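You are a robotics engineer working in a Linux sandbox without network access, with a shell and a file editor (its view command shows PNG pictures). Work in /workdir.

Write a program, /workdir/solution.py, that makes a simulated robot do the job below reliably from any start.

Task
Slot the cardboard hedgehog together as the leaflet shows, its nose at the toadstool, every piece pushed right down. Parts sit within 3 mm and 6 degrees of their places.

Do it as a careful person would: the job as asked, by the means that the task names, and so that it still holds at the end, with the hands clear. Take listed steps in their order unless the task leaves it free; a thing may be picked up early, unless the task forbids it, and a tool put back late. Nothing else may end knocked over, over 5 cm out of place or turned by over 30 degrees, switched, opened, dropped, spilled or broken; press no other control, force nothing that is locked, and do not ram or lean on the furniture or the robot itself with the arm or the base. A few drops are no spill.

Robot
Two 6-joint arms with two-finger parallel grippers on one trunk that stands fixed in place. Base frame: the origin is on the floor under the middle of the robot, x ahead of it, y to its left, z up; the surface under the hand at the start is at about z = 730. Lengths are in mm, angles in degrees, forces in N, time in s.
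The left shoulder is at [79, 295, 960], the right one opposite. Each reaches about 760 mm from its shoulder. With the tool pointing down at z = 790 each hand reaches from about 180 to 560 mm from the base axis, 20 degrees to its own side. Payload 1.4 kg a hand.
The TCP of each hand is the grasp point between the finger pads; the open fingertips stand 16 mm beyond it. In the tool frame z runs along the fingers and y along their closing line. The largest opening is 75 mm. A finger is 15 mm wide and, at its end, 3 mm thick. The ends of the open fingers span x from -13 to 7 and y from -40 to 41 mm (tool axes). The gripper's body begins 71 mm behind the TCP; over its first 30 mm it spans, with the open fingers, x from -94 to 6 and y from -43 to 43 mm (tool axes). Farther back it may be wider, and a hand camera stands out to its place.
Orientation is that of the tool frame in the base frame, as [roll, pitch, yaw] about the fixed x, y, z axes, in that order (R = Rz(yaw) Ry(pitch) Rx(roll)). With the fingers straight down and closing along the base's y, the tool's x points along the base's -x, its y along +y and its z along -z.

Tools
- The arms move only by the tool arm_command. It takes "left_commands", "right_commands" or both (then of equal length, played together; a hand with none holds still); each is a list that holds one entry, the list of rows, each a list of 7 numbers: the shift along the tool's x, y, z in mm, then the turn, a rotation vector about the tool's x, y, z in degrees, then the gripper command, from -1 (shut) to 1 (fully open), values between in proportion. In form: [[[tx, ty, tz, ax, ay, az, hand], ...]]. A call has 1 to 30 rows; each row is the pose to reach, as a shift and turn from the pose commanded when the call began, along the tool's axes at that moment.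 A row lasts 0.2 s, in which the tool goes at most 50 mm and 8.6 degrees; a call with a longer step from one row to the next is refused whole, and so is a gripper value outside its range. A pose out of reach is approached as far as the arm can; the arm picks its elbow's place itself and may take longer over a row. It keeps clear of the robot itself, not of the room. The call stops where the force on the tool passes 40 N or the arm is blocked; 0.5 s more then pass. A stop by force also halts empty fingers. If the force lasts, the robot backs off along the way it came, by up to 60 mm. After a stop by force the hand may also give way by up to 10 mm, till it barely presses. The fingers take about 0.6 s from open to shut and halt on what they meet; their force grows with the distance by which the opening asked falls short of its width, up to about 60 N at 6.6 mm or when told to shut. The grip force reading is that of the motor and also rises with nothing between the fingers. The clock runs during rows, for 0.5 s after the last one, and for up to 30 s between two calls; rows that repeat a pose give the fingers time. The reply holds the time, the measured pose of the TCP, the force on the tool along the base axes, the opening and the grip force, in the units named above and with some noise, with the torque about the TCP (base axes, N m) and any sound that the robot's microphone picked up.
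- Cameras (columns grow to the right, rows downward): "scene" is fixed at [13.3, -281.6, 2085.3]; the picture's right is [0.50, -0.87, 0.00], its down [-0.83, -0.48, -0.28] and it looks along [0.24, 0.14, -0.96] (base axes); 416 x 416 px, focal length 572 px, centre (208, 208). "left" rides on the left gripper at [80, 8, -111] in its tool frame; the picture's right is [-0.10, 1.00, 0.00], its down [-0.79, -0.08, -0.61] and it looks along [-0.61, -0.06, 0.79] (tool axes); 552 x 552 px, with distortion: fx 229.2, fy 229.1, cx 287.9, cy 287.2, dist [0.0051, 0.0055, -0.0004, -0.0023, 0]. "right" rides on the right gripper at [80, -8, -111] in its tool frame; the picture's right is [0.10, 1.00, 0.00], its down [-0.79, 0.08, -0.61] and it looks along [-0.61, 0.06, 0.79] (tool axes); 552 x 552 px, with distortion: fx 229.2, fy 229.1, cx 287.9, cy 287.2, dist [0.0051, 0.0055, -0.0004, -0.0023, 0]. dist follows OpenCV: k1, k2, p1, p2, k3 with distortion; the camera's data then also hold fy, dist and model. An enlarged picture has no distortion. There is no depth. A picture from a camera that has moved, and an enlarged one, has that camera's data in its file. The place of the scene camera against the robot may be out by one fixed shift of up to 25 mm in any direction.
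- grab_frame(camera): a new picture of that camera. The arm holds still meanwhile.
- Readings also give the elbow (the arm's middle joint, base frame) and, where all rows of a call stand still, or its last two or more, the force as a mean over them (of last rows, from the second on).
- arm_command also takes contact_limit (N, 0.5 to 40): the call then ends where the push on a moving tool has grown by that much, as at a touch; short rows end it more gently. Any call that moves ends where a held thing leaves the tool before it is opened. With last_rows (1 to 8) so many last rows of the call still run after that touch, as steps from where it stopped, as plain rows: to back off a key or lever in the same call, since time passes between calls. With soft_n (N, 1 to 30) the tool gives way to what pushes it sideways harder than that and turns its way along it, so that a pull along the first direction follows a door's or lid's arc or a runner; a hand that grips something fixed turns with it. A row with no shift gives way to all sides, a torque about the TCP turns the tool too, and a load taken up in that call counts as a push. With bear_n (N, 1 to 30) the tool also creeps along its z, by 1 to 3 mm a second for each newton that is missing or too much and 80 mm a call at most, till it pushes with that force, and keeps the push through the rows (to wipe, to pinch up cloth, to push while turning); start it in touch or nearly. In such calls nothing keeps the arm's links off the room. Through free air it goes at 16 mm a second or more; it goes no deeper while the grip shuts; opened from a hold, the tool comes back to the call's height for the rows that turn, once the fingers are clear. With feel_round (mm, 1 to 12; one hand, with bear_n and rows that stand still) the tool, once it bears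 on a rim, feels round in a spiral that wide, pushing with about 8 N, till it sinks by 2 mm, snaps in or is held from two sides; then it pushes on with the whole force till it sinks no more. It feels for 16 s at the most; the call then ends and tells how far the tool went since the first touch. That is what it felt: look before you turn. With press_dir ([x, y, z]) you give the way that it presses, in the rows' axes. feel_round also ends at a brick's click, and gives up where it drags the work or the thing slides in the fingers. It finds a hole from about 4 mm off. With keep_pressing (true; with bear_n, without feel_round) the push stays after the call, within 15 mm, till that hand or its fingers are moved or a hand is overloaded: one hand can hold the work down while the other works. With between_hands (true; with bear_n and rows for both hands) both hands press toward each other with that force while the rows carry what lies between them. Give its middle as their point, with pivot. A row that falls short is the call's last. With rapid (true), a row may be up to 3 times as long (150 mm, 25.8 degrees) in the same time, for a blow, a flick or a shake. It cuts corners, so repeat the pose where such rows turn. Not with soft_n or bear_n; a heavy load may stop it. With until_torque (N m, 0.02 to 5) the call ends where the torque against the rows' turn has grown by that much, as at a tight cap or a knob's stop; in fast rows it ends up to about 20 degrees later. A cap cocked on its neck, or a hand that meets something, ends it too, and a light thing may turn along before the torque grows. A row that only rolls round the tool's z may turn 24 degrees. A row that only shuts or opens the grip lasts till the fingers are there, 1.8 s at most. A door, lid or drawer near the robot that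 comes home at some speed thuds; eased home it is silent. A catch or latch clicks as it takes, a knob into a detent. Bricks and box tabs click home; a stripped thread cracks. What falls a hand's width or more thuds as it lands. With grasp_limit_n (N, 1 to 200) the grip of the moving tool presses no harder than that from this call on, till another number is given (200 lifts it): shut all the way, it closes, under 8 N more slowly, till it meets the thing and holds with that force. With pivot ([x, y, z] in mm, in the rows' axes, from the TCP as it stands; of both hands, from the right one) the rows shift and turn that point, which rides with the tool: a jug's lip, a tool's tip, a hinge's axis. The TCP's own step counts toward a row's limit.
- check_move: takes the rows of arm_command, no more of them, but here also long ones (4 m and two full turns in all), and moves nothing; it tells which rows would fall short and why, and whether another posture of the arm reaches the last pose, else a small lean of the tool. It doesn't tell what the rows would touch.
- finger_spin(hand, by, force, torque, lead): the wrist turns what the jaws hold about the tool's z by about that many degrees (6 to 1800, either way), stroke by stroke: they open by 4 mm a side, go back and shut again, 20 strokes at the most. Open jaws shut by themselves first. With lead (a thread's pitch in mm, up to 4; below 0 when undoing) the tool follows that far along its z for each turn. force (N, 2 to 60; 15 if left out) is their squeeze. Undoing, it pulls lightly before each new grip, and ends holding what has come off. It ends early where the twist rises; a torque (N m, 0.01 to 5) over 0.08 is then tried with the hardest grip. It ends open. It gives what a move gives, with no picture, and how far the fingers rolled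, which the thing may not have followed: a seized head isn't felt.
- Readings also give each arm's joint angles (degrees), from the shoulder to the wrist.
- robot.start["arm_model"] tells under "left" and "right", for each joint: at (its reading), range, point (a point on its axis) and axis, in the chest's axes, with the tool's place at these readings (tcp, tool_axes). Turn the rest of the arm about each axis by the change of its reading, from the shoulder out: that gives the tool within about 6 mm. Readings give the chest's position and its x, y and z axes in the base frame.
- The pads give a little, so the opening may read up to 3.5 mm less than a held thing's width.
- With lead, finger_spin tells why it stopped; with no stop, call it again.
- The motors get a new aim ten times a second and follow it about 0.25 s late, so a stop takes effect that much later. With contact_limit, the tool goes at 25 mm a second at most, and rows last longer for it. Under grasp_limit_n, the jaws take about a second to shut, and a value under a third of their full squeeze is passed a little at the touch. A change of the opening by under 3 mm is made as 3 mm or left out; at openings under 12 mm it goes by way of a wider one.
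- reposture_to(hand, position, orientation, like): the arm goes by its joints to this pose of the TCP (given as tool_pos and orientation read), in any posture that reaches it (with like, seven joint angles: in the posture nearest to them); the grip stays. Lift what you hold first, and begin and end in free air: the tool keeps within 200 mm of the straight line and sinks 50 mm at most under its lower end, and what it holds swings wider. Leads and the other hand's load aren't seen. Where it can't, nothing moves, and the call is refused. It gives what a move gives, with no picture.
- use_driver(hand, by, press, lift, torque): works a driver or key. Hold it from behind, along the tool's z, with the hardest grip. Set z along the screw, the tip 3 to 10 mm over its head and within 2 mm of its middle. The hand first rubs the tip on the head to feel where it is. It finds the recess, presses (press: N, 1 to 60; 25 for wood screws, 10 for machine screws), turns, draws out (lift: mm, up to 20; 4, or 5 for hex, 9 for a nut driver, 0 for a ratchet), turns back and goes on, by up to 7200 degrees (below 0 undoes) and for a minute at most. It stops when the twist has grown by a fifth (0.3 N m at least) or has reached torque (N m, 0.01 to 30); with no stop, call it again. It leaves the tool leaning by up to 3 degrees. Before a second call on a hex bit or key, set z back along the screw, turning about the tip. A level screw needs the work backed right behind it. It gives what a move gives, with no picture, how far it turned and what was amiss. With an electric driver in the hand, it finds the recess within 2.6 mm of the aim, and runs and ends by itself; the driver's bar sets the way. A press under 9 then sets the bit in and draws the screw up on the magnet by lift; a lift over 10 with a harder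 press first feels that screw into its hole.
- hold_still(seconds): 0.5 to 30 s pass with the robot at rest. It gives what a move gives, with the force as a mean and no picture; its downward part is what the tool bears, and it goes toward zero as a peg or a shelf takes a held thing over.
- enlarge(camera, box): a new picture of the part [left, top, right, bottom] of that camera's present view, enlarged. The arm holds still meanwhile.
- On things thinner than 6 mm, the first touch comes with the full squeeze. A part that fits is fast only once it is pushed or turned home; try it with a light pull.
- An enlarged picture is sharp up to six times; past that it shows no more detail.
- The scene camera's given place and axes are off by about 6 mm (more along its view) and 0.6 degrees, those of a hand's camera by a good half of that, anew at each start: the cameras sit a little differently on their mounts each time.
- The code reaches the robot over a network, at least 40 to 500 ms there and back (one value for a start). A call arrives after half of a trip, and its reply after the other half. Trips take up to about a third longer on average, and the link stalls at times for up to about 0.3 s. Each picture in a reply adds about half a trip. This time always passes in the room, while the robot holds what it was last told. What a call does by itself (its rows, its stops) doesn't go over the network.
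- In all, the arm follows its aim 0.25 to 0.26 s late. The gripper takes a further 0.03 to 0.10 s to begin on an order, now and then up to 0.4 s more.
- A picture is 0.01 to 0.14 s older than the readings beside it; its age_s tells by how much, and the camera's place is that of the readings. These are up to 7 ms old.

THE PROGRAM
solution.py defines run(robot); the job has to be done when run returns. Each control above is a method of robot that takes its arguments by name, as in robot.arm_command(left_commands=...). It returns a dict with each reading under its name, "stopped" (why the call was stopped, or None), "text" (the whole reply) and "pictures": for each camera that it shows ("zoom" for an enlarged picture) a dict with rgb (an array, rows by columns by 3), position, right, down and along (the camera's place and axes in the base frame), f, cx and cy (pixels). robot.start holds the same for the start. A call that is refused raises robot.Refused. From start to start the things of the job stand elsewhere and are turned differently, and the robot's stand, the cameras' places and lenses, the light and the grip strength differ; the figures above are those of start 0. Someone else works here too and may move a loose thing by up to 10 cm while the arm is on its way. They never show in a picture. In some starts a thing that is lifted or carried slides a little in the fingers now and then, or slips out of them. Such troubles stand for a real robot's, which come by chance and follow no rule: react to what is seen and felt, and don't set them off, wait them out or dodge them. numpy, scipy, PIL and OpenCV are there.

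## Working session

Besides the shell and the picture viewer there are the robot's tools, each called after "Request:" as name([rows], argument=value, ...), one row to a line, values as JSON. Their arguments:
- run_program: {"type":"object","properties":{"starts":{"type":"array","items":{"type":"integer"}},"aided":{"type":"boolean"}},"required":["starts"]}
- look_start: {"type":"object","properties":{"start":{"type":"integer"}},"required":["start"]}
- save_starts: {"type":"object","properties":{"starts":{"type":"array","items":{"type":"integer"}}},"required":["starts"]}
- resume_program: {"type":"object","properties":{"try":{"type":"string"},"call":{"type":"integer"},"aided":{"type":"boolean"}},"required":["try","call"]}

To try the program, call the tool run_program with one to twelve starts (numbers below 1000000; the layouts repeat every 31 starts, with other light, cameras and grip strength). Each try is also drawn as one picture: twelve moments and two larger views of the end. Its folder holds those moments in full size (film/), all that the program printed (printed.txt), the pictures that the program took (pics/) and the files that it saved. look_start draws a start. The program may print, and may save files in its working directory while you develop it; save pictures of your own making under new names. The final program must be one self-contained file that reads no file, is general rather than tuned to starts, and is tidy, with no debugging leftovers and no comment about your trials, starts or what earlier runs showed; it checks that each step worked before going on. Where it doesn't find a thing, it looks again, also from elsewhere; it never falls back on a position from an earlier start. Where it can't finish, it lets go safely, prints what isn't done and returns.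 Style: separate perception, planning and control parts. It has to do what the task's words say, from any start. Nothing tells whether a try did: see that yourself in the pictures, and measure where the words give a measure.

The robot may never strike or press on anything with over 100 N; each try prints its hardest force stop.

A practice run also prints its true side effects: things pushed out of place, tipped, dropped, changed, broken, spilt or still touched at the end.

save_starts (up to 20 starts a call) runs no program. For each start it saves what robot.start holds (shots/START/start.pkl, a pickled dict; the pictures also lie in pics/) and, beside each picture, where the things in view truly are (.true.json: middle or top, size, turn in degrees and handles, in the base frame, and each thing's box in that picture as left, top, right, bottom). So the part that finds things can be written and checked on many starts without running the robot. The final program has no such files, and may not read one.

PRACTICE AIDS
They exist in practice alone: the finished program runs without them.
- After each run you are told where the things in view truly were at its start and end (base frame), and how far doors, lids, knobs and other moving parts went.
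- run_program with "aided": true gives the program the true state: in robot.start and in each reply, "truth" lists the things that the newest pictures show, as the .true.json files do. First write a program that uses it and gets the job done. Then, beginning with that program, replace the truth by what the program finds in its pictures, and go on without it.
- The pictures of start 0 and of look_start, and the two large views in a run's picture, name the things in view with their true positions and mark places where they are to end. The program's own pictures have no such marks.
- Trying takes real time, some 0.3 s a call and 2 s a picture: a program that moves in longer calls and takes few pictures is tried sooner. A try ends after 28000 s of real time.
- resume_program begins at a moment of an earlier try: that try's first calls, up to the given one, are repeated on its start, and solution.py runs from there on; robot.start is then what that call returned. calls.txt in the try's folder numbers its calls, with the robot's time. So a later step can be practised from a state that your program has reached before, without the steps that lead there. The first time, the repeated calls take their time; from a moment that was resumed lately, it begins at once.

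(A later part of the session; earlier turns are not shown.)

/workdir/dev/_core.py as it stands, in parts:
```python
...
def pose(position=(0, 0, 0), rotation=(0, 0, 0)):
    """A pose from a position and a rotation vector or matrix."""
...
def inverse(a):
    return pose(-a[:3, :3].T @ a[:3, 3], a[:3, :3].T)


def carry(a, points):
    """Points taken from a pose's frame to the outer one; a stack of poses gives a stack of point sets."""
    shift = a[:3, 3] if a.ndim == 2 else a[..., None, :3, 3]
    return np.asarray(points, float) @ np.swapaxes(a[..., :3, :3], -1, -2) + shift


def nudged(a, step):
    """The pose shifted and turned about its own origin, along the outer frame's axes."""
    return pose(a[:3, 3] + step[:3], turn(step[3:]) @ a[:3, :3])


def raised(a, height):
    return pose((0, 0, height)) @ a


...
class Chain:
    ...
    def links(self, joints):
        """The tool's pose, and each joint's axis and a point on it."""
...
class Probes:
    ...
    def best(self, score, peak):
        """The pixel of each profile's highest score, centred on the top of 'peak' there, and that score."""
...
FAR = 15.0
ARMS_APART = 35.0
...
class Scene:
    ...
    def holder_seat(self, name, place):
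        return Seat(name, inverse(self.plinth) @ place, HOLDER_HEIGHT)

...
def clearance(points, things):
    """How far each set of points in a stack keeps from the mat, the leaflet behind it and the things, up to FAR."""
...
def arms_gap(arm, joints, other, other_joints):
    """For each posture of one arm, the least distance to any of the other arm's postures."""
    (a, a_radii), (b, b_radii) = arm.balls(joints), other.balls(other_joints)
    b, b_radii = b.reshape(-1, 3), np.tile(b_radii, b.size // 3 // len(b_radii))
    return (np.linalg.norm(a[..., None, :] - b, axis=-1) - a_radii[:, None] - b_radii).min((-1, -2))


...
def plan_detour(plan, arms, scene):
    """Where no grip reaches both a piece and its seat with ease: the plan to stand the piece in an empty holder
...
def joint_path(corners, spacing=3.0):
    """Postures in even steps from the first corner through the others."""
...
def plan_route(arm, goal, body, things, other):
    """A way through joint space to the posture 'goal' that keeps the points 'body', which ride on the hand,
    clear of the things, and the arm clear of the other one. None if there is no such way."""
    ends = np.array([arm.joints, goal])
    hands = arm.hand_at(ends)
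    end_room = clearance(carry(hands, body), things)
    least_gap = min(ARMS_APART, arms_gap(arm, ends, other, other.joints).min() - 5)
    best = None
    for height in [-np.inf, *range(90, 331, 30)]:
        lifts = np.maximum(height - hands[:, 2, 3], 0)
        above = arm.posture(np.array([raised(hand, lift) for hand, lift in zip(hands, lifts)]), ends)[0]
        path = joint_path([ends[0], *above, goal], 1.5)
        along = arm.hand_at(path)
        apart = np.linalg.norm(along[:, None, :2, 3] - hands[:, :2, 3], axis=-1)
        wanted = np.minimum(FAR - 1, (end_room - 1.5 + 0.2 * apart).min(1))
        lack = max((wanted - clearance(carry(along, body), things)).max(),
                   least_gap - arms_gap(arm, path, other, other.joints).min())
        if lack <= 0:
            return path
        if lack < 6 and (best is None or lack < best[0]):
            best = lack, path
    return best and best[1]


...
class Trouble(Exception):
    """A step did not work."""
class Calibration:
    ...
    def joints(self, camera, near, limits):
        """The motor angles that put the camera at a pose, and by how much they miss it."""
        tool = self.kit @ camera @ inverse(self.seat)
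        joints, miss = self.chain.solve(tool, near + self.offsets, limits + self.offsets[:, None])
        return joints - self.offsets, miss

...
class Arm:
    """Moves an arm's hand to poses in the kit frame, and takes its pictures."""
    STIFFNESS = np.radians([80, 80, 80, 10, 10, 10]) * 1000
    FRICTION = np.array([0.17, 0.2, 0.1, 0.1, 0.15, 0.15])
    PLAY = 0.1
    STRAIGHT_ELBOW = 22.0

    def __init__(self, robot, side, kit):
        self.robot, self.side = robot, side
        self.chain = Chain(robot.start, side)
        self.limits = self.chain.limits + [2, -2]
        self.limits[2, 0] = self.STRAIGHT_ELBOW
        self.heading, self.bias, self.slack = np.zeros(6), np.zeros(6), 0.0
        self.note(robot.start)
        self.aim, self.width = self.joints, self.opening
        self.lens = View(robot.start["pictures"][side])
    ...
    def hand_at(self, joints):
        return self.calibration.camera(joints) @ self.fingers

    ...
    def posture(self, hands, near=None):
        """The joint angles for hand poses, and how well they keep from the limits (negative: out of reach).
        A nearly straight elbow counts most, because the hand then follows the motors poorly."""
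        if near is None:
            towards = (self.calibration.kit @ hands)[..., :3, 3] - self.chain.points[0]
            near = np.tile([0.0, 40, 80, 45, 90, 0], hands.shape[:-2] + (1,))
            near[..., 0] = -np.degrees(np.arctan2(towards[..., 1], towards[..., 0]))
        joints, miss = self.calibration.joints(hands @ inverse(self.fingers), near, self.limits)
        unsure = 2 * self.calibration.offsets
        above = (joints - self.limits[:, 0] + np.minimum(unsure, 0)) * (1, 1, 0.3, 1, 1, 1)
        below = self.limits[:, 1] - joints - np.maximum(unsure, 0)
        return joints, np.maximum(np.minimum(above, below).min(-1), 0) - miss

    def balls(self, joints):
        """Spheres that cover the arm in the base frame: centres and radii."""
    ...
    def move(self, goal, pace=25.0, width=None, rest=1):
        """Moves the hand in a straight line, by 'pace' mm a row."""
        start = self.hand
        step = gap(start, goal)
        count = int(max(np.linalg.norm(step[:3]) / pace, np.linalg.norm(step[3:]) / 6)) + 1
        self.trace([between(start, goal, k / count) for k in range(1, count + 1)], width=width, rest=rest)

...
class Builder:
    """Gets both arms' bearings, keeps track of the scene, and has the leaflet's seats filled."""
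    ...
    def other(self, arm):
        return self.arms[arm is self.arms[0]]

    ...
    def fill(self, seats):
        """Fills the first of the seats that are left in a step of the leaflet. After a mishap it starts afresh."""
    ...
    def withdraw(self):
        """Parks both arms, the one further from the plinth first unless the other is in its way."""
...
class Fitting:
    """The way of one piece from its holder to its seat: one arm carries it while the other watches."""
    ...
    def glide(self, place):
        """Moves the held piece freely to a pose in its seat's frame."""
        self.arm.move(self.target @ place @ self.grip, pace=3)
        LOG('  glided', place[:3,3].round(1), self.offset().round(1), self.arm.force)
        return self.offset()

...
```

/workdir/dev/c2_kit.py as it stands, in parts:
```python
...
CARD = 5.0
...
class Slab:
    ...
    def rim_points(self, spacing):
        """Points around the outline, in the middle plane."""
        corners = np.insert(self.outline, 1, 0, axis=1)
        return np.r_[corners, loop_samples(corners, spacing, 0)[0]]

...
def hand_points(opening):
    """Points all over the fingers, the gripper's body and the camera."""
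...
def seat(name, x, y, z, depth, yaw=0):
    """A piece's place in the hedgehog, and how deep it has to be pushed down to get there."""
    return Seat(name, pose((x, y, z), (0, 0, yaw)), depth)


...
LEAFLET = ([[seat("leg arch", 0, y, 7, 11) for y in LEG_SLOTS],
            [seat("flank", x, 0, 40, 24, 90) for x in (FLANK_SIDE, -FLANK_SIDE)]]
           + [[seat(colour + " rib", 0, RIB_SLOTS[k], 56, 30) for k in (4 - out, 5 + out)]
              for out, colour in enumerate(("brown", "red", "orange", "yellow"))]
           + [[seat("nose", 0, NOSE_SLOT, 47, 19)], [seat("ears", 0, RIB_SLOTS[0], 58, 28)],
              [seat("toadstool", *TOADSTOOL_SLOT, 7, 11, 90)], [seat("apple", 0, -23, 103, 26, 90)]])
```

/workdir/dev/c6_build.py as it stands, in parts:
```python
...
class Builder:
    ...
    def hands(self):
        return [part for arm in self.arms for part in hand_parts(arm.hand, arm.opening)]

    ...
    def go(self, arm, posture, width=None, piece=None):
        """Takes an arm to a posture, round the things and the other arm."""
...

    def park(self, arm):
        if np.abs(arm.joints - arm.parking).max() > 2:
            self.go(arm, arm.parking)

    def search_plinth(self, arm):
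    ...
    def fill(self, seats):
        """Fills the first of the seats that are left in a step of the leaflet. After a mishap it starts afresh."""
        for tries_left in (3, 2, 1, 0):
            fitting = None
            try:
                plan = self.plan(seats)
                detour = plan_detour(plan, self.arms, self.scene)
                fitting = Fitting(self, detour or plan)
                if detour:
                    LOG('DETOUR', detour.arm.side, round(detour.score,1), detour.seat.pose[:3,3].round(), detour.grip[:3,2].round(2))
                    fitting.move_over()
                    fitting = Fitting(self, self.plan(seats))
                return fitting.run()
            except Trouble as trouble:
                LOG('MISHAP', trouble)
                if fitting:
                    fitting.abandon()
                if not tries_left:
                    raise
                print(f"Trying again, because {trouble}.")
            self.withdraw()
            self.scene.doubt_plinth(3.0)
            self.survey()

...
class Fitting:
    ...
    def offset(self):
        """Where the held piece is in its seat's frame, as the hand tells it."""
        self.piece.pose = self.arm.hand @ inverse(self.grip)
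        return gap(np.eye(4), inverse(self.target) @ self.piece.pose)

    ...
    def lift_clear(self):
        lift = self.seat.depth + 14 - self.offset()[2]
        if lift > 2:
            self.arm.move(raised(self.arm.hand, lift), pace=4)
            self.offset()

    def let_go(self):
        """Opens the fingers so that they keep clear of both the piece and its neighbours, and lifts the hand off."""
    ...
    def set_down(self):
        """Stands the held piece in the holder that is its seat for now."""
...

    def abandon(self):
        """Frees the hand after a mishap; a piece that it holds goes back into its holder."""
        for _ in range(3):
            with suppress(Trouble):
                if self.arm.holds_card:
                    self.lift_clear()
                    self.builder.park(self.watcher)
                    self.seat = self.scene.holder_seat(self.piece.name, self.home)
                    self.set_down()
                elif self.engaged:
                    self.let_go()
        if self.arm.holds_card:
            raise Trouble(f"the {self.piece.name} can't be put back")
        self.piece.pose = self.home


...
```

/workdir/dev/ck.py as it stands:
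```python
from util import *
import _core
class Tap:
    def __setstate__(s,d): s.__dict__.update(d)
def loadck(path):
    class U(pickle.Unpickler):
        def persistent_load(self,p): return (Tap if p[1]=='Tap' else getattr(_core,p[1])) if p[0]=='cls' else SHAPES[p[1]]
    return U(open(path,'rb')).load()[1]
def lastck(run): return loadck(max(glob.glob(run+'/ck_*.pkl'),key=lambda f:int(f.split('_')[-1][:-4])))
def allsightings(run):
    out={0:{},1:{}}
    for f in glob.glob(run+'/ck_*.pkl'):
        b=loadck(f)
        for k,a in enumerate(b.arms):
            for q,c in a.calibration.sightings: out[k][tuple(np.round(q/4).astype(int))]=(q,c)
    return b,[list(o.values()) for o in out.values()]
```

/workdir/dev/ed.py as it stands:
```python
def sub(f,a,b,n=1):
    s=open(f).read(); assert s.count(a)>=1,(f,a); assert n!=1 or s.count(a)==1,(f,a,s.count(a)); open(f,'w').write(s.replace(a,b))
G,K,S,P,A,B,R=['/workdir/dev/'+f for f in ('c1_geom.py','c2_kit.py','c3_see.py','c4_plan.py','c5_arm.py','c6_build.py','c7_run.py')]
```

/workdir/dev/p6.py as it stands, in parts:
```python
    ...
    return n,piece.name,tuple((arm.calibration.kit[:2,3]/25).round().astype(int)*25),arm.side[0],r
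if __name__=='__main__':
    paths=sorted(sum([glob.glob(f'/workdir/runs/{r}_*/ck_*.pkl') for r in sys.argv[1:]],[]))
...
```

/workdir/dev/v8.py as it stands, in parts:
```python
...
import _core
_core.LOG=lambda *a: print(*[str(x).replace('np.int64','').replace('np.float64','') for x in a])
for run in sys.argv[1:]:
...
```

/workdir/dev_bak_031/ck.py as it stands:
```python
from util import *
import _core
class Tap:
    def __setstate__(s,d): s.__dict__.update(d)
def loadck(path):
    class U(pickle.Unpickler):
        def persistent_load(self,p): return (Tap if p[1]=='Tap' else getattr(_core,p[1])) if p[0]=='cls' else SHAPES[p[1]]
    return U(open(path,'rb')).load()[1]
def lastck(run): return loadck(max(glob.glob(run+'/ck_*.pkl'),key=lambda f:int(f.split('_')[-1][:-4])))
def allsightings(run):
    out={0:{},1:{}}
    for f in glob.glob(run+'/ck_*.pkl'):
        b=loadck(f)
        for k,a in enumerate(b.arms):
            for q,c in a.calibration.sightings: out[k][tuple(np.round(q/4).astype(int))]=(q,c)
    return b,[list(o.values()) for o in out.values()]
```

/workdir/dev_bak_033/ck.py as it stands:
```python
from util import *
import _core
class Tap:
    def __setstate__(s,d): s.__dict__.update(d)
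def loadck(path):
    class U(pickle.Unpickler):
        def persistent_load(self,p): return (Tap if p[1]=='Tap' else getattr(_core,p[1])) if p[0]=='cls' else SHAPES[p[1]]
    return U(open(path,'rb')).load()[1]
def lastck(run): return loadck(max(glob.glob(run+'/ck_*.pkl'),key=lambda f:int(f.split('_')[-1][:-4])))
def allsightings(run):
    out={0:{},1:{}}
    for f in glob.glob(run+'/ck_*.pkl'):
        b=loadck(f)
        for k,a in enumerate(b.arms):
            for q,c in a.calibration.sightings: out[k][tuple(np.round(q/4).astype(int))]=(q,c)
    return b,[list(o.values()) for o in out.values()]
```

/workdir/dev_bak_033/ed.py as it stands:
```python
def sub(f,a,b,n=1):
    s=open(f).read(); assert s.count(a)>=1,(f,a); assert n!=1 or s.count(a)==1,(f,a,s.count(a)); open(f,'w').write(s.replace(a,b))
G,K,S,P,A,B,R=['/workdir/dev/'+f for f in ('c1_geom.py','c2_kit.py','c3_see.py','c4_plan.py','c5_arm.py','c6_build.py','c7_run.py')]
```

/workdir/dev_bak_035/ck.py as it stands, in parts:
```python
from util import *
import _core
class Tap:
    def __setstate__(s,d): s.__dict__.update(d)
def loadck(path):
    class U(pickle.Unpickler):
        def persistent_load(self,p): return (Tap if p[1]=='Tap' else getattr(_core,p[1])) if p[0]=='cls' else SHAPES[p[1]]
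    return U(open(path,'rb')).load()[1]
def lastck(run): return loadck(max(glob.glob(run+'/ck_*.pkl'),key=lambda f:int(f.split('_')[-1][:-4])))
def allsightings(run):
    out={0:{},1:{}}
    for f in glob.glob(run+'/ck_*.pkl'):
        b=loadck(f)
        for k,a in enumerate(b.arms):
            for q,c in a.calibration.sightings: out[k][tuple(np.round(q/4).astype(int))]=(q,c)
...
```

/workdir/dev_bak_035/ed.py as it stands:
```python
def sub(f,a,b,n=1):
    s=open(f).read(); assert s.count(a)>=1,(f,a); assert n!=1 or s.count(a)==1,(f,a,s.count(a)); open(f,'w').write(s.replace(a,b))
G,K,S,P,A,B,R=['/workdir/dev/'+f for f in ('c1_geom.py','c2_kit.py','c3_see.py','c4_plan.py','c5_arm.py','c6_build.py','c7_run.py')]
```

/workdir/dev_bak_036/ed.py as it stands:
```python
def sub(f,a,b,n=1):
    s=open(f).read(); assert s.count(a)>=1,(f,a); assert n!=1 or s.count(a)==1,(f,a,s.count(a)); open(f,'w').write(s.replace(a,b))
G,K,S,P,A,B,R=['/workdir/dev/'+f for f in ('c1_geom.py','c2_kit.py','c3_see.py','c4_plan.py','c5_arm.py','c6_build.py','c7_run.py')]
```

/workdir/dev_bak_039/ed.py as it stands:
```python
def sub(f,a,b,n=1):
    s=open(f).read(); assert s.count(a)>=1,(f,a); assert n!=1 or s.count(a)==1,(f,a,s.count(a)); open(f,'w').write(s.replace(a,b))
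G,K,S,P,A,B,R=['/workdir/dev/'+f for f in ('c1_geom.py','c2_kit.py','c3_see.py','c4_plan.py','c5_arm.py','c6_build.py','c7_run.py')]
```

```bash
cd /workdir/dev; cat util.py | head -30; cat > r42.py <<'E'
from ck import *
b=loadck('/workdir/runs/042_start30497/ck_12.pkl')
L,R=b.arms; sc=b.scene
L.joints=L.parking.copy()
plan=b.plan(LEAFLET[6]); det=plan_detour(plan,b.arms,sc)
print(plan.score,det.score)
piece=det.piece; R.opening=4.3
R.joints=R.posture(raised(piece.pose,35)@det.grip)[0]
piece.pose=raised(piece.pose,35)
tg=sc.plinth@det.seat.pose
goal=R.posture(raised(tg,29)@det.grip)[0]
print(R.joints.round(),goal.round())
body=np.r_[hand_points(4.3),carry(inverse(R.hand)@piece.pose,piece.shape.rim_points(5))]
things=sc.things(but=piece)
ends=np.array([R.joints,goal]); hands=R.hand_at(ends)
end_room=clearance(carry(hands,body),things); print(end_room, arms_gap(R,ends,L,L.joints))
least_gap=min(ARMS_APART,arms_gap(R,ends,L,L.joints).min()-5)
for height in [-np.inf,*range(90,331,30)]:
    lifts=np.maximum(height-hands[:,2,3],0)
    above=R.posture(np.array([raised(h,l) for h,l in zip(hands,lifts)]),ends)[0]
    path=joint_path([ends[0],*above,goal],1.5); along=R.hand_at(path)
    apart=np.linalg.norm(along[:,None,:2,3]-hands[:,:2,3],axis=-1)
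    wanted=np.minimum(FAR-1,(end_room-1.5+0.2*apart).min(1))
    l1=wanted-clearance(carry(along,body),things); l2=least_gap-arms_gap(R,path,L,L.joints)
    print(height,l1.max().round(1),along[l1.argmax(),:3,3].round(),l2.max().round(1),along[l2.argmax(),:3,3].round())
E
PYTHONPATH=. python3 r42.py
```

```text
import glob, pickle, sys, os, json
import numpy as np, cv2
np.set_printoptions(suppress=True,linewidth=170)
src=''.join(open(f).read() for f in sorted(glob.glob('/workdir/dev/c[0-9]_*.py')))
open('/workdir/dev/_core.py','w').write(src)
sys.path.insert(0,'/workdir/dev')
from _core import *
def unplain(o):
    if isinstance(o,(tuple,list)):
        if len(o)==3 and isinstance(o[0],str) and o[0]=='slab': return Slab(o[1],o[2])
        return [unplain(v) for v in o]
    return o
def LOG(*a): pass
import _core; _core.LOG=LOG
def mkview(d):
    v=View(dict(rgb=d['rgb'],right=[1,0,0],down=[0,1,0],along=[0,0,1],position=[0,0,0],f=d['focal'][0],fy=d['focal'][1],cx=d['centre'][0]+.5,cy=d['centre'][1]+.5,dist=d['dist']))
    v.pose=d['pose']; v.extra=unplain(d.get('extra')); return v
def save(path,im): cv2.imwrite(path,np.ascontiguousarray(np.clip(im,0,255).astype(np.uint8)[...,::-1]))
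def rect(v,T,u0,u1,v0,v1,res,axes=(0,2),off=0,gain=1.5,du=10):
    a,b=np.meshgrid(u0+(np.arange(int((u1-u0)/res))+.5)*res,v1-(np.arange(int((v1-v0)/res))+.5)*res)
    X=np.full(a.shape+(3,),float(off)); X[...,axes[0]]=a; X[...,axes[1]]=b
    px,ok=v.project(carry(T,X)); px[~ok]=-10
    im=cv2.remap(v.rgb,px.astype(np.float32),None,cv2.INTER_CUBIC)
    im=np.ascontiguousarray((255*np.clip(im/255,0,1)**(1/gain)).astype(np.uint8))
    if du:
      for u in range(-400,400,du):
        x=int(round((u-u0)/res-.5))
        if 0<=x<im.shape[1]: im[::4,x]=(0,255,255); cv2.putText(im,str(u),(x+2,10),0,0.33,(255,255,255))
        y=int(round((v1-u)/res-.5))
        if 0<=y<im.shape[0]: im[y,::4]=(0,255,255); cv2.putText(im,str(u),(0,y-2),0,0.33,(255,255,255))Traceback (most recent call last):
  File "/workdir/dev/r42.py", line 1, in <module>
    from ck import *
  File "/workdir/dev/ck.py", line 1, in <module>
    from util import *
  File "/workdir/dev/util.py", line 2, in <module>
    import numpy as np, cv2
ModuleNotFoundError: No module named 'cv2'
```

```bash
cd /workdir/dev; python3 r42.py
```

```text
5.306965601806072 14.855615955616425
[ 18.  33. 109.  -7. 103.   7.] [ 65.  62.  54.  40. 130.  50.]
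[15. 15.] [398.73595994  64.04617681]
-inf 16.5 [  3. -13.  63.] -29.0 [-135.  175.   63.]
90 16.5 [  6. -16.  88.] -15.6 [-135.  175.   90.]
120 16.5 [ 18. -51. 120.] -5.0 [-135.  175.  120.]
150 16.1 [ -2.  11. 152.] 2.5 [-135.  175.  150.]
180 -1.0 [  32. -174.   90.] 13.0 [-135.  175.  180.]
210 -1.0 [  32. -174.   82.] 14.7 [-134.  177.  189.]
240 -1.0 [  33. -174.   82.] 12.5 [-135.  175.  192.]
270 -1.0 [  33. -174.   81.] 13.2 [-133.  178.  192.]
300 -1.0 [  32. -174.   75.] 14.1 [-132.  179.  197.]
330 -1.0 [  32. -174.   75.] 14.9 [-131.  181.  200.]
```

```bash
cd /workdir/dev; cat > r43.py <<'E'
from ck import *
b=loadck('/workdir/runs/042_start30497/ck_12.pkl')
for a in b.arms:
    print(a.side,a.chain.axes[0],a.chain.points[0],a.chain.limits.T, a.chain.links(a.parking)[0][:3,3].round(), a.calibration.offsets.round(1))
    print(a.chain.axes.round(2), a.chain.home)
E
python3 r43.py; grep -n "parking" c*.py
```

```text
left [ 0.  0. -1.] [ 59.87999521 300.123976   919.        ] [[-148.  -88.    2.  -88.    2. -118.]
 [ 173.  118.  175.   88.  178.  118.]] [351. 326. 975.] [-0.8 -0.2  0.4 -0.1  0.2 -4.7]
[[ 0.    0.   -1.  ]
 [ 0.23  0.97  0.  ]
 [ 0.23  0.97  0.  ]
 [ 0.23  0.97  0.  ]
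 [ 0.97 -0.23 -0.  ]
 [-0.   -0.01  1.  ]] [13.25  9.97 85.57 84.49 90.42 13.38]
right [0. 0. 1.] [  60.11999519 -299.875976    919.        ] [[-148.  -88.    2.  -88.    2. -118.]
 [ 173.  118.  175.   88.  178.  118.]] [ 351. -274.  975.] [ 0.5  0.1 -0.4  0.9 -0.6  4.9]
[[ 0.    0.    1.  ]
 [ 0.31  0.95  0.  ]
 [ 0.31  0.95  0.  ]
 [ 0.31  0.95  0.  ]
 [-0.95  0.31 -0.  ]
 [ 0.   -0.01 -1.  ]] [-18.32   6.18 100.61  73.06  90.26 -18.3 ]
c5_arm.py:75:        self.parking = np.array([-5.0 * self.outward, 0, 105, 60, 90, 0])
c6_build.py:54:        if np.abs(arm.joints - arm.parking).max() > 2:
c6_build.py:55:            self.go(arm, arm.parking)
```

```bash
cd /workdir; cat > solution.py <<'E'
def run(robot):
    print(robot.start.get("stopped")); print(robot.start["text"])
E
```

```text
(no output)
```

Request:
resume_program(try="041_start30497", call=526)

```text
start 30497: the program ran to its end; ended at 921 s after 0 calls; force stops 0; side effects: hog nose is still touched; picture: runs/043_start30497/film.png
truly, at the start (base frame, mm): leg arch middle [550.0, 310.0, 778.0], turned -90.0 degrees; leg arch middle [550.0, -310.0, 778.0], turned -90.0 degrees; hedgehog flank middle [400.0, 7.0, 773.0], turned -90.0 degrees; hedgehog flank middle [345.0, 7.0, 773.0], turned -90.0 degrees; yellow spiny rib middle [550.0, 220.0, 777.0], turned -90.0 degrees; orange spiny rib middle [550.0, 175.0, 781.0], turned -90.0 degrees; red spiny rib middle [385.0, 265.0, 785.0], turned -90.0 degrees; brown spiny rib middle [385.0, 175.0, 788.0], turned -90.0 degrees; brown spiny rib middle [385.0, -265.0, 788.0], turned -90.0 degrees; red spiny rib middle [385.0, -175.0, 785.0], turned -90.0 degrees; orange spiny rib middle [550.0, -220.0, 781.0], turned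 -90.0 degrees; yellow spiny rib middle [385.0, -220.0, 777.0], turned -90.0 degrees; ear piece middle [550.0, 265.0, 775.0], turned -90.0 degrees; nose piece middle [550.0, -175.0, 767.0], turned -90.0 degrees; card apple middle [385.0, -310.0, 783.0], turned 0.0 degrees; card toadstool middle [385.0, 310.0, 776.0], turned 0.0 degrees
truly, at the end (base frame, mm): leg arch middle [524.0, 46.0, 785.0], turned -90.0 degrees; leg arch middle [524.0, -69.0, 785.0], turned -90.0 degrees; hedgehog flank middle [513.0, 7.0, 813.0], turned -90.0 degrees; hedgehog flank middle [535.0, 7.0, 813.0], turned -90.0 degrees; yellow spiny rib middle [524.0, 58.0, 832.0], turned -90.0 degrees; orange spiny rib middle [524.0, 35.0, 836.0], turned -90.0 degrees; red spiny rib middle [524.0, 12.0, 840.0], turned -90.0 degrees; brown spiny rib middle [524.0, -11.0, 844.0], turned -90.0 degrees; brown spiny rib middle [524.0, -34.0, 844.0], turned -90.0 degrees; red spiny rib middle [524.0, -57.0, 840.0], turned -90.0 degrees; orange spiny rib middle [524.0, -80.0, 836.0], turned -90.0 degrees; yellow spiny rib middle [524.0, -103.0, 832.0], turned -90.0 degrees; ear piece middle [550.0, 265.0, 775.0], turned -90.0 degrees; nose piece middle [384.0, 174.0, 864.0], turned -90.0 degrees; card apple middle [385.0, -310.0, 783.0], turned 0.0 degrees; card toadstool middle [385.0, 310.0, 776.0], turned 0.0 degrees
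None
t: 920.6
left_tool_pos: [349.0, 327.0, 975.3]
left_orientation: [179.8, 14.9, -174.9]
left_wrist_force: [0.9, 0.6, 0.7]
left_moment: [0.0, 0.02, 0.0]
left_opening: 74.9
left_grasp_force: 0.0
left_joint angles: [-5.2, -0.2, 0.0, 105.1, 60.2, 90.2, -0.1]
left_elbow: [78.8, 302.1, 1223.9]
right_tool_pos: [375.4, 176.9, 886.0]
right_orientation: [-172.1, 44.5, -170.7]
right_wrist_force: [-0.3, -1.0, 0.0]
right_moment: [0.03, -0.01, -0.01]
right_opening: 4.3
right_grasp_force: 50.0
right_joint angles: [64.8, 65.4, 0.0, 30.7, 62.3, 130.5, 50.6]
right_elbow: [171.1, -64.8, 1069.9]
right hand out of reach, approached as far as the arm can: row 23 (row 23: the arm would meet the other arm; short by 5.0 mm and 0.0 degrees)
right joints allow a turn about the tool's z of: [60.0, 0.0]
chest position: [-0.0, 0.1, 959.9]
chest axes: [[1.0, 0.0, 0.0], [0.0, 1.0, 0.0], [0.0, 0.0, 1.0]]
```

```bash
cd /workdir/dev; nproc; free -g | head -2; ls; cat > dry.py <<'E'
"""dry run of all planning with ideal motion, from saved first checkpoints with perturbed calibration"""
import os
os.environ['OMP_NUM_THREADS']=os.environ['OPENBLAS_NUM_THREADS']='1'
from ck import *
import _core, time, io, contextlib, multiprocessing as mp
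cv2.setNumThreads(0)
REC={}
def follow(self,postures,width=None,bends=None,rest=1):
    p=np.array(postures); o=REC['b'].other(self)
    g=arms_gap(self,p,o,o.joints).min()
    if g<REC['gap'][0]: REC['gap']=(round(g,1),REC['now'],self.side)
    e=p[:,2].min()
    if e<REC['elbow'][0]: REC['elbow']=(round(e,1),REC['now'],self.side)
    self.joints=self.aim=p[-1]
    if width is not None: self.width=self.opening=width
def play(self,aims,widths=None):
    if widths is not None:
        self.width=np.atleast_1d(widths)[-1]; self.opening=max(self.width,4.3)
Arm.follow=follow; Arm.play=play
Builder.look=lambda s,a,focus=None: True
Builder.measure=lambda s,p,arms,sp,shifts=(): [1.0]*len(arms)
Builder.survey=lambda s: None
Fitting.enter_tabs=lambda s,sh: (s.glide(pose((0,0,s.seat.depth),(8,0,0))),s.glide(pose()))[1]
def LG(*a):
    if a[0]=='=====': REC['now']=a[1]; REC['scores'].append((a[3],a[1],a[2]))
    if a[0]=='DETOUR': REC['scores'].pop(); REC['scores'].append((a[2],'detour '+REC['now'],a[1])); REC['det']+=1
    if a[0]=='MISHAP': REC['mis'].append((REC['now'],str(a[1])))
_core.LOG=LG
_pr=_core.plan_route
def one(job):
    path,seed=job; rng=np.random.default_rng(seed)
    b=loadck(path); REC.clear(); REC.update(b=b,gap=(999,),elbow=(999,),now='',scores=[],mis=[],det=0)
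    shift=np.r_[rng.normal(0,4,3),0,0,rng.normal(0,0.3)]
    for a in b.arms:
        c=a.calibration
        d=rng.normal(0,1,6)*[0.4,0.4,0.5,0.6,0.6,2.5]
        c.offsets=c.offsets+d; c.kit=nudged(c.kit,shift+np.r_[rng.normal(0,2,3),0,0,0])
        a.parking=PARK(a); a.joints=a.aim=a.parking.copy()
    t=time.process_time(); end='ok'
    with contextlib.redirect_stdout(io.StringIO()):
      try:
        for seats in LEAFLET:
            for k in range(len(seats)): b.fill(seats[k:])
        b.withdraw()
      except Trouble as e: end='FAIL '+str(e)
    lay=(np.round((b.arms[0].calibration.kit@b.scene.plinth)[:2,3]/25)*25).astype(int).tolist()
    return path.split('/')[-2],seed,lay,end,REC['mis'],REC['gap'],REC['elbow'],min(REC['scores']),REC['det'],round(time.process_time()-t)
def PARK(a):
    return getattr(Arm,'PARKING',a.parking)
if __name__=='__main__':
    cks=sorted(sum([glob.glob(f'/workdir/runs/{r}_*/ck_0.pkl') for r in sys.argv[3:]],[]))
    n,s0=int(sys.argv[1]),int(sys.argv[2])
    jobs=[(cks[i%len(cks)],s0+i) for i in range(n)]
    with mp.Pool(os.cpu_count()) as p:
        for r in p.imap_unordered(one,jobs): print(*[str(x).replace('np.float64','') for x in r],sep=' | ',flush=True)
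E
time timeout 550 python3 dry.py 4 0 042
```

```text
2
               total        used        free      shared  buff/cache   available
Mem:               3           0           2           0           0           3
G.pkl
_core.py
an.py
b2.py
b3.py
ba.py
ba1.py
bad.py
bad2.py
base0.py
bl.py
bl2.py
c1_geom.py
c2_kit.py
c3_see.py
c4_plan.py
c5_arm.py
c6_build.py
c7_run.py
camlib.py
catch.py
ck.py
d1.py
d2.py
d3.py
d3h.py
d4.py
d5.py
d6.py
d7.py
e40.py
e41.py
ed.py
f1.py
f2.py
f3.py
f4.py
f5.py
f6.py
f7.py
faces.py
fitm.py
g1.py
g2.py
h.py
hv.py
id1.py
id2.py
kin.py
mk.sh
mont.py
old_arm.py
p5.py
p6.py
pl.py
pl2.py
pl3.py
pl4.py
r42.py
r43.py
reach.py
res.sh
s1.py
s2.py
show.py
sits.py
sl.py
st.py
strip.py
t1.py
t2.py
t3.py
t4.py
t5.py
t_shapes.py
util.py
v1.py
v2.py
v3.py
v4.py
v5.py
v6.py
v7.py
v8.py
w1.py
042_start30497 | 1 | [525, 25] | FAIL the left arm finds no free way | [('nose', 'the left arm finds no free way'), ('nose', 'the left arm finds no free way'), ('nose', 'the left arm finds no free way'), ('nose', 'the left arm finds no free way')] | ((9.0), 'nose', 'left') | ((53.9), 'flank', 'left') | ((14.1), 'nose', 'left') | 1 | 26
042_start30497 | 0 | [525, 0] | FAIL the right arm finds no free way | [('nose', 'the right arm finds no free way'), ('nose', 'the right arm finds no free way'), ('nose', 'the right arm finds no free way'), ('nose', 'the right arm finds no free way')] | ((21.3), 'leg arch', 'right') | ((54.5), 'flank', 'left') | ((14.6), 'flank', 'left') | 4 | 47
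042_start30497 | 2 | [525, 0] | FAIL the right arm finds no free way | [('nose', 'the right arm finds no free way'), ('nose', 'the right arm finds no free way'), ('nose', 'the right arm finds no free way'), ('nose', 'the right arm finds no free way')] | ((20.4), 'leg arch', 'right') | ((54.8), 'flank', 'right') | ((14.4), 'detour nose', 'right') | 4 | 47
042_start30497 | 3 | [525, 0] | ok | [] | ((21.2), 'leg arch', 'right') | ((23.8), 'nose', 'right') | ((10.9), 'apple', 'right') | 1 | 28
real	1m16.454s
user	2m27.444s
sys	0m0.660s
```

```bash
cd /workdir/dev && cat > e42.py <<'E'
from ed import *
sub(A,'''        self.parking = np.array([-5.0 * self.outward, 0, 105, 60, 90, 0])\n''','')
sub(A,'''    STRAIGHT_ELBOW = 22.0\n''','''    STRAIGHT_ELBOW = 22.0\n    PARKING = np.array([-25.0, 0, 105, 60, 90, 0])\n''')
sub(A,"near[..., 0] = -np.degrees(np.arctan2(towards[..., 1], towards[..., 0]))","near[..., 0] = -self.outward * np.degrees(np.arctan2(towards[..., 1], towards[..., 0]))")
sub(B,'''    def park(self, arm):
        if np.abs(arm.joints - arm.parking).max() > 2:
            self.go(arm, arm.parking)
''','''    def park(self, arm, piece=None):
        if np.abs(arm.joints - arm.PARKING).max() > 2:
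            self.go(arm, arm.PARKING, piece=piece)
''')
sub(P,'''    clear of the things, and the arm clear of the other one. None if there is no such way."""''',
'''    clear of the things, and the arm clear of the other one. It rises straight up from its start and sinks
    straight down to its end, by as little as will do. None if there is no such way."""''')
sub(P,'''    best = None
    for height in [-np.inf, *range(90, 331, 30)]:
        lifts = np.maximum(height - hands[:, 2, 3], 0)
''','''    best, levels = None, range(60, 331, 30)
    for heights in [(0, 0), *zip(levels, levels), *permutations(levels[::2], 2)]:
        lifts = np.maximum(heights - hands[:, 2, 3], 0)
''')
sub(B,'''                detour = plan_detour(plan, self.arms, self.scene)
''','''                detour = plan_detour(plan, self.arms, self.scene) if tries_left > 1 else None
''')
sub(B,'''    def abandon(self):
        """Frees the hand after a mishap; a piece that it holds goes back into its holder."""
        for _ in range(3):
            with suppress(Trouble):
                if self.arm.holds_card:
                    self.lift_clear()
                    self.builder.park(self.watcher)
                    self.seat = self.scene.holder_seat(self.piece.name, self.home)
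                    self.set_down()
                elif self.engaged:
                    self.let_go()
        if self.arm.holds_card:
            raise Trouble(f"the {self.piece.name} can't be put back")
        self.piece.pose = self.home
''','''    def lay_down(self):
        """Lowers the held piece till it all but touches what lies beneath it, and lets go."""
        self.offset()
        body = np.r_[carry(self.arm.hand, hand_points(CARD)), carry(self.piece.pose, self.piece.shape.rim_points(5))]
        drops = np.arange(2.0, 400, 2)
        free = clearance(body - drops[:, None, None] * (0, 0, 1), self.scene.things(but=self.piece)) > 2
        self.arm.move(raised(self.arm.hand, 2 - drops[free.argmin()]), pace=10)
        self.let_go()

    def abandon(self):
        """Frees the hand after a mishap. A piece that it holds goes back into its holder, if need be by way
        of the arm's parking place; failing that, it is laid down."""
        for attempt in range(3):
            with suppress(Trouble):
                if self.arm.holds_card:
                    self.lift_clear()
                    self.builder.park(self.watcher)
                    if attempt:
                        self.builder.park(self.arm, self.piece)
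                    self.seat = self.scene.holder_seat(self.piece.name, self.home)
                    self.set_down()
                elif self.engaged:
                    self.let_go()
        if self.arm.holds_card:
            self.lay_down()
        self.piece.pose = self.home
''')
E
PYTHONPATH=. python3 e42.py; grep -n "\.parking" c*.py; time timeout 570 python3 dry.py 8 0 042
```

```text
042_start30497 | 1 | [525, 25] | ok | [] | ((24.4), 'leg arch', 'right') | ((42.8), 'apple', 'left') | ((12.1), 'apple', 'right') | 1 | 30
042_start30497 | 0 | [525, 0] | ok | [] | ((21.3), 'leg arch', 'right') | ((22.0), 'nose', 'right') | ((11.3), 'apple', 'right') | 1 | 31
042_start30497 | 3 | [525, 0] | ok | [] | ((21.2), 'leg arch', 'right') | ((29.2), 'nose', 'right') | ((10.9), 'apple', 'right') | 1 | 30
042_start30497 | 2 | [525, 0] | ok | [] | ((20.4), 'leg arch', 'right') | ((22.0), 'nose', 'right') | ((12.9), 'apple', 'right') | 1 | 30
042_start30497 | 4 | [525, 25] | ok | [] | ((25.9), 'leg arch', 'right') | ((23.9), 'nose', 'right') | ((12.3), 'apple', 'right') | 1 | 33
042_start30497 | 5 | [525, 0] | ok | [] | ((33.0), 'leg arch', 'right') | ((35.5), 'nose', 'right') | ((12.8), 'apple', 'right') | 1 | 33
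042_start30497 | 6 | [525, 25] | ok | [] | ((25.0), 'leg arch', 'right') | ((47.1), 'nose', 'left') | ((11.6), 'apple', 'right') | 1 | 34
042_start30497 | 7 | [525, 0] | ok | [] | ((19.9), 'leg arch', 'right') | ((24.7), 'nose', 'right') | ((12.7), 'apple', 'right') | 1 | 33
real	2m20.281s
user	4m13.001s
sys	0m0.670s
```

```bash
cd /workdir/dev; cat > r44.py <<'E'
from ck import *
b=loadck('/workdir/runs/042_start30497/ck_12.pkl')
L,R=b.arms
qr=np.array([64.8, 65.4, 30.7, 62.3, 130.5, 50.6]); ql=np.array([-5.2, -0.2, 105.1, 60.2, 90.2, -0.1])
print(arms_gap(R,qr[None],L,ql))
(a,ar),(c,cr)=R.balls(qr),L.balls(ql)
D=np.linalg.norm(a[:,None]-c,axis=-1)-ar[:,None]-cr
i,j=np.unravel_index(D.argmin(),D.shape); print(i,j,a[i].round(),c[j].round())
E
python3 r44.py; cat > gaps.py <<'E'
from ck import *
import re
out=[]
for d in sorted(sum([glob.glob(f'/workdir/runs/{r}_*') for r in sys.argv[1:]],[])):
    b=loadck(d+'/ck_0.pkl'); A={'l':b.arms[0],'r':b.arms[1]}; q={}; now=''; w=(999,)
    for l in open(d+'/log.txt'):
        if l.startswith('====='): now=l[6:22]
        m=re.match(r'     J (.) (\d+) \[(.*?)\] \[(.*?)\]',l)
        if m:
            q[m[1]]=np.array(m[3].split(),float)
            if len(q)==2:
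                g=arms_gap(A['l'],q['l'][None],A['r'],q['r'])[0]
                if g<w[0]: w=(round(g,1),now,m[1],m[2],m[4])
    out.append((w,d[-14:]))
for o in sorted(out)[:14]: print(o)
E
python3 gaps.py 034 035 039 040
```

```text
[34.37028718]
11 13 [336. 185. 988.] [ 357.  328. 1017.]
((np.float64(33.3), 'yellow rib right', 'l', '19', '-0.3 -0.6  0.2  0.  -0.4 -0.1'), '39_start485028')
((np.float64(35.0), 'orange rib right', 'r', '12', ' 0.2  0.4 -0.4  0.2  0.2  0.1'), 's/034_start406')
((np.float64(35.1), 'toadstool left 1', 'r', '6', '-0.3  0.2  0.   0.1 -0.1 -0.2'), '35_start883388')
((np.float64(35.2), 'yellow rib right', 'l', '18', '-0.2 -0.2  0.1  0.  -0.1 -0.1'), '40_start462181')
((np.float64(35.3), 'orange rib left ', 'l', '14', ' 0.1  0.4  0.4 -0.3  0.3  0.2'), '40_start667707')
((np.float64(35.7), 'orange rib right', 'r', '12', ' 0.2  0.5 -0.4  0.   0.   0. '), '39_start856626')
((np.float64(36.0), 'orange rib left ', 'l', '6', ' 0.1  0.1 -0.1  0.2 -0.2 -0. '), '39_start237978')
((np.float64(36.1), 'orange rib left ', 'l', '5', ' 0.2  0.2  0.1 -0.2 -0.4  0.2'), 's/034_start413')
((np.float64(36.2), 'yellow rib left ', 'r', '17', '-0.3 -0.2 -0.1  0.4 -0.2 -0.4'), '039_start61702')
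((np.float64(36.8), 'apple right 14.4', 'l', '15', ' 0.2 -0.2  0.3 -0.1  0.1 -0. '), '40_start530622')
((np.float64(36.8), 'yellow rib right', 'l', '16', ' 0.2 -0.5  0.3 -0.1 -0.3 -0.3'), 's/034_start409')
((np.float64(36.9), 'orange rib left ', 'l', '14', ' 0.3  0.1  0.7 -0.7  0.5  0.1'), '35_start500028')
((np.float64(37.0), 'orange rib left ', 'l', '14', ' 0.2  0.7 -0.2 -0.   0.3  0. '), 's/034_start432')
((np.float64(37.0), 'toadstool left 2', 'r', '8', ' 0.2 -0.1  0.1 -0.3  0.2  0.2'), '40_start414965')
```

```bash
cd /workdir/dev && cat > e43.py <<'E'
from ed import *
sub(P,'''    clear of the things, and the arm clear of the other one. It rises straight up from its start and sinks
    straight down to its end, by as little as will do. None if there is no such way."""''',
'''    clear of the things, the arm clear of the other one, and the elbow bent. It rises straight up from its start
    and sinks straight down to its end, by as little as will do. None if there is no such way."""''')
sub(P,'''    least_gap = min(ARMS_APART, arms_gap(arm, ends, other, other.joints).min() - 5)
''','''    least_gap = min(ARMS_APART + 10, arms_gap(arm, ends, other, other.joints).min() - 2)
    least_bend = min(40, ends[:, 2].min() - 2)
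''')
sub(P,'''        lack = max((wanted - clearance(carry(along, body), things)).max(),
                   least_gap - arms_gap(arm, path, other, other.joints).min())
''','''        lack = max((wanted - clearance(carry(along, body), things)).max(), (least_bend - path[:, 2].min()) / 4,
                   (least_gap - arms_gap(arm, path, other, other.joints).min()) / 2)
''')
E
PYTHONPATH=. python3 e43.py; sed -i '/^Fitting.enter_tabs=/d' dry.py; (python3 dry.py 48 100 034 035 039 040 > ../dry1.txt 2>&1 &) ; sleep 560; cat ../dry1.txt | cut -c1-200
```

```text
034_start405 | 100 | [525, -100] | ok | [] | ((38.1), 'red rib', 'right') | ((42.9), 'apple', 'left') | ((13.2), 'apple', 'right') | 0 | 25
034_start406 | 101 | [500, 0] | ok | [] | ((33.5), 'yellow rib', 'right') | ((44.0), 'nose', 'right') | ((14.2), 'apple', 'right') | 1 | 28
034_start408 | 103 | [475, -50] | FAIL no brown rib stands on the mat | [('brown rib', 'no brown rib stands on the mat'), ('brown rib', 'no brown rib stands on the mat'), ('brown rib', 'no brown rib s
034_start409 | 104 | [450, -50] | ok | [] | ((34.1), 'yellow rib', 'left') | ((47.0), 'brown rib', 'right') | ((14.4), 'brown rib', 'right') | 2 | 35
034_start407 | 102 | [450, -50] | ok | [] | ((36.0), 'orange rib', 'left') | ((63.0), 'leg arch', 'left') | ((18.5), 'ears', 'left') | 4 | 45
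034_start413 | 106 | [475, 0] | ok | [] | ((39.3), 'orange rib', 'left') | ((48.2), 'nose', 'right') | ((14.3), 'nose', 'right') | 1 | 27
034_start411 | 105 | [500, 0] | ok | [] | ((38.3), 'orange rib', 'left') | ((41.1), 'nose', 'right') | ((11.9), 'nose', 'right') | 1 | 34
034_start414 | 107 | [475, -150] | ok | [] | ((35.3), 'brown rib', 'left') | ((41.6), 'orange rib', 'left') | ((15.3), 'apple', 'right') | 0 | 19
034_start416 | 108 | [525, -50] | ok | [] | ((36.6), 'brown rib', 'left') | ((43.9), 'flank', 'right') | ((11.7), 'apple', 'right') | 0 | 26
034_start421 | 109 | [525, -100] | ok | [] | ((41.8), 'orange rib', 'right') | ((43.1), 'apple', 'right') | ((10.0), 'apple', 'right') | 0 | 26
034_start424 | 110 | [475, 0] | ok | [] | ((33.3), 'orange rib', 'left') | ((25.9), 'orange rib', 'left') | ((11.6), 'nose', 'right') | 1 | 41
034_start432 | 111 | [500, -50] | ok | [] | ((40.3), 'orange rib', 'left') | ((44.0), 'apple', 'left') | ((17.1), 'brown rib', 'right') | 1 | 25
035_start376951 | 113 | [425, -50] | ok | [] | ((37.4), 'yellow rib', 'left') | ((49.8), 'brown rib', 'right') | ((15.1), 'brown rib', 'right') | 2 | 36
035_start268853 | 112 | [475, 0] | ok | [] | ((33.8), 'orange rib', 'left') | ((38.6), 'nose', 'right') | ((11.0), 'nose', 'right') | 1 | 40
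035_start408 | 114 | [475, -50] | ok | [] | ((37.0), 'orange rib', 'left') | ((48.3), 'brown rib', 'right') | ((14.3), 'red rib', 'left') | 0 | 20
035_start500028 | 115 | [500, -50] | ok | [] | ((37.2), 'orange rib', 'left') | ((54.3), 'brown rib', 'right') | ((16.9), 'apple', 'right') | 1 | 25
035_start500031 | 117 | [450, -50] | ok | [] | ((37.6), 'toadstool', 'left') | ((42.4), 'brown rib', 'right') | ((14.6), 'red rib', 'left') | 1 | 27
035_start500030 | 116 | [425, -100] | ok | [] | ((36.9), 'yellow rib', 'left') | ((49.9), 'red rib', 'right') | ((15.2), 'apple', 'right') | 2 | 35
035_start500046 | 118 | [450, -150] | ok | [] | ((42.9), 'flank', 'right') | ((44.1), 'red rib', 'left') | ((16.6), 'red rib', 'right') | 0 | 19
035_start654159 | 119 | [425, -50] | ok | [] | ((38.2), 'apple', 'left') | ((49.7), 'red rib', 'left') | ((14.6), 'red rib', 'left') | 1 | 30
035_start724985 | 120 | [550, 0] | ok | [] | ((35.1), 'yellow rib', 'right') | ((44.1), 'nose', 'right') | ((10.4), 'apple', 'right') | 1 | 35
035_start778820 | 121 | [475, 0] | ok | [] | ((38.7), 'flank', 'left') | ((33.9), 'yellow rib', 'right') | ((15.5), 'toadstool', 'left') | 1 | 26
035_start989230 | 123 | [450, -100] | ok | [] | ((37.3), 'yellow rib', 'left') | ((41.9), 'brown rib', 'left') | ((17.8), 'apple', 'right') | 1 | 24
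035_start883388 | 122 | [475, 50] | ok | [] | ((41.4), 'orange rib', 'right') | ((38.0), 'orange rib', 'left') | ((15.4), 'nose', 'left') | 2 | 39
039_start230892 | 124 | [425, -50] | ok | [] | ((34.6), 'yellow rib', 'left') | ((51.2), 'brown rib', 'right') | ((15.8), 'brown rib', 'right') | 2 | 34
039_start237978 | 125 | [400, -75] | ok | [] | ((28.0), 'yellow rib', 'left') | ((42.2), 'brown rib', 'right') | ((14.4), 'red rib', 'left') | 1 | 29
039_start485028 | 127 | [525, -100] | ok | [] | ((25.8), 'orange rib', 'left') | ((40.3), 'apple', 'left') | ((12.0), 'apple', 'right') | 1 | 29
039_start410905 | 126 | [425, -100] | ok | [] | ((31.1), 'yellow rib', 'left') | ((51.7), 'red rib', 'right') | ((15.5), 'apple', 'right') | 2 | 33
039_start568405 | 128 | [475, -100] | ok | [] | ((36.6), 'yellow rib', 'left') | ((61.9), 'apple', 'right') | ((17.6), 'apple', 'right') | 1 | 23
039_start61702 | 129 | [475, 50] | ok | [] | ((48.9), 'yellow rib', 'left') | ((41.3), 'nose', 'left') | ((14.9), 'nose', 'left') | 2 | 34
```

```bash
cd /workdir/dev; sleep 330; tail -n +31 ../dry1.txt | cut -c1-170; cat > dry2.py <<'E'
from dry import *
import traceback
f0=Arm.follow
def f(self,postures,*a,**k):
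    p=np.array(postures); o=REC['b'].other(self); g=arms_gap(self,p,o,o.joints)
    if g.min()<33:
        (A,ar),(c,cr)=self.balls(p[g.argmin()]),o.balls(o.joints)
        D=np.linalg.norm(A[:,None]-c,axis=-1)-ar[:,None]-cr
        sys.stderr.write(f"{REC['now']} {self.side} {[s.name for s in traceback.extract_stack()[-5:-1]]} {g.round()} {np.unravel_index(D.argmin(),D.shape)}\n")
    f0(self,postures,*a,**k)
Arm.follow=f
for d,s in zip(sys.argv[1::2],sys.argv[2::2]): one((f'/workdir/runs/{d}/ck_0.pkl',int(s)))
E
python3 dry2.py 039_start485028 127 039_start237978 125
```

```text
039_start647074 | 131 | [475, -150] | ok | [] | ((36.8), 'yellow rib', 'left') | ((40.6), 'red rib', 'left') | ((15.2), 'toadstool', 'left') | 0 | 19
039_start639127 | 130 | [425, -100] | ok | [] | ((39.8), 'apple', 'right') | ((58.8), 'brown rib', 'right') | ((17.1), 'apple', 'right') | 2 | 35
039_start724671 | 132 | [425, -125] | ok | [] | ((35.6), 'yellow rib', 'left') | ((53.5), 'red rib', 'right') | ((18.4), 'apple', 'right') | 2 | 34
039_start856626 | 133 | [500, 0] | ok | [] | ((37.0), 'yellow rib', 'left') | ((49.3), 'nose', 'right') | ((14.3), 'apple', 'right') | 1 | 29
039_start945840 | 134 | [425, 50] | ok | [] | ((35.9), 'toadstool', 'right') | ((40.9), 'nose', 'right') | ((14.0), 'nose', 'left') | 1 | 36
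039_start954397 | 135 | [425, -100] | ok | [] | ((40.5), 'orange rib', 'left') | ((48.9), 'red rib', 'right') | ((17.9), 'apple', 'right') | 2 | 33
040_start175496 | 136 | [475, -50] | ok | [] | ((37.1), 'orange rib', 'left') | ((47.2), 'brown rib', 'right') | ((14.9), 'apple', 'right') | 1 | 24
040_start230892 | 137 | [425, -50] | ok | [] | ((37.8), 'apple', 'left') | ((41.9), 'brown rib', 'right') | ((16.4), 'brown rib', 'right') | 2 | 33
040_start239178 | 138 | [525, -50] | ok | [] | ((35.0), 'yellow rib', 'left') | ((45.0), 'brown rib', 'right') | ((15.4), 'apple', 'right') | 0 | 19
040_start244250 | 139 | [450, -50] | ok | [] | ((35.3), 'apple', 'right') | ((46.2), 'brown rib', 'right') | ((16.6), 'apple', 'right') | 1 | 23
040_start359552 | 140 | [525, -100] | ok | [] | ((35.1), 'brown rib', 'left') | ((50.1), 'apple', 'left') | ((15.3), 'apple', 'right') | 1 | 24
040_start414965 | 141 | [425, 50] | ok | [] | ((44.8), 'brown rib', 'right') | ((50.0), 'nose', 'left') | ((15.9), 'brown rib', 'right') | 1 | 29
040_start462181 | 142 | [525, -100] | ok | [] | ((34.3), 'yellow rib', 'left') | ((39.9), 'apple', 'left') | ((10.3), 'apple', 'right') | 1 | 31
040_start530622 | 143 | [475, -50] | ok | [] | ((45.5), 'yellow rib', 'left') | ((47.0), 'brown rib', 'right') | ((15.2), 'apple', 'right') | 0 | 17
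040_start667707 | 145 | [475, -50] | ok | [] | ((36.1), 'brown rib', 'left') | ((50.3), 'brown rib', 'right') | ((14.8), 'red rib', 'left') | 0 | 18
040_start66166 | 144 | [475, 50] | ok | [] | ((45.2), 'orange rib', 'left') | ((43.3), 'nose', 'left') | ((15.3), 'nose', 'left') | 2 | 38
040_start916035 | 147 | [450, -150] | ok | [] | ((41.7), 'flank', 'right') | ((44.8), 'red rib', 'left') | ((16.7), 'toadstool', 'left') | 0 | 20
040_start83673 | 146 | [425, -50] | ok | [] | ((40.3), 'apple', 'left') | ((52.7), 'brown rib', 'right') | ((14.9), 'apple', 'right') | 2 | 37orange rib left ['fill', 'run', 'post_watcher', 'travel'] [35. 33. 29. 27. 26. 29. 34. 37. 40. 44. 47. 49.] (np.int64(11), np.int64(13))
yellow rib left ['fill', 'run', 'post_watcher', 'travel'] [44. 40. 36. 32. 30. 30. 32. 30. 30. 29. 28. 29. 30. 32. 34. 36. 38. 40. 41. 42.] (np.int64(11), np.int64(11))
```

```bash
cd /workdir/dev && cat > e44.py <<'E'
from ed import *
sub(P,'''        lack = max((wanted - clearance(carry(along, body), things)).max(), (least_bend - path[:, 2].min()) / 4,
                   (least_gap - arms_gap(arm, path, other, other.joints).min()) / 2)
        if lack <= 0:
            return path
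        if lack < 6 and (best is None or lack < best[0]):
''','''        closest = arms_gap(arm, path, other, other.joints).min()
        lack = max((wanted - clearance(carry(along, body), things)).max(),
                   (least_gap - closest) / 3, (least_bend - path[:, 2].min()) / 4)
        if lack <= 0:
            return path
        if lack < 6 and closest > min(ARMS_APART, least_gap) - 3 and (best is None or lack < best[0]):
''')
E
PYTHONPATH=. python3 e44.py; python3 dry2.py 039_start485028 127 039_start237978 125;  (python3 dry.py 120 200 035 039 040 042 > ../dry2.txt 2>&1 &)
```

```text
(no output)
```

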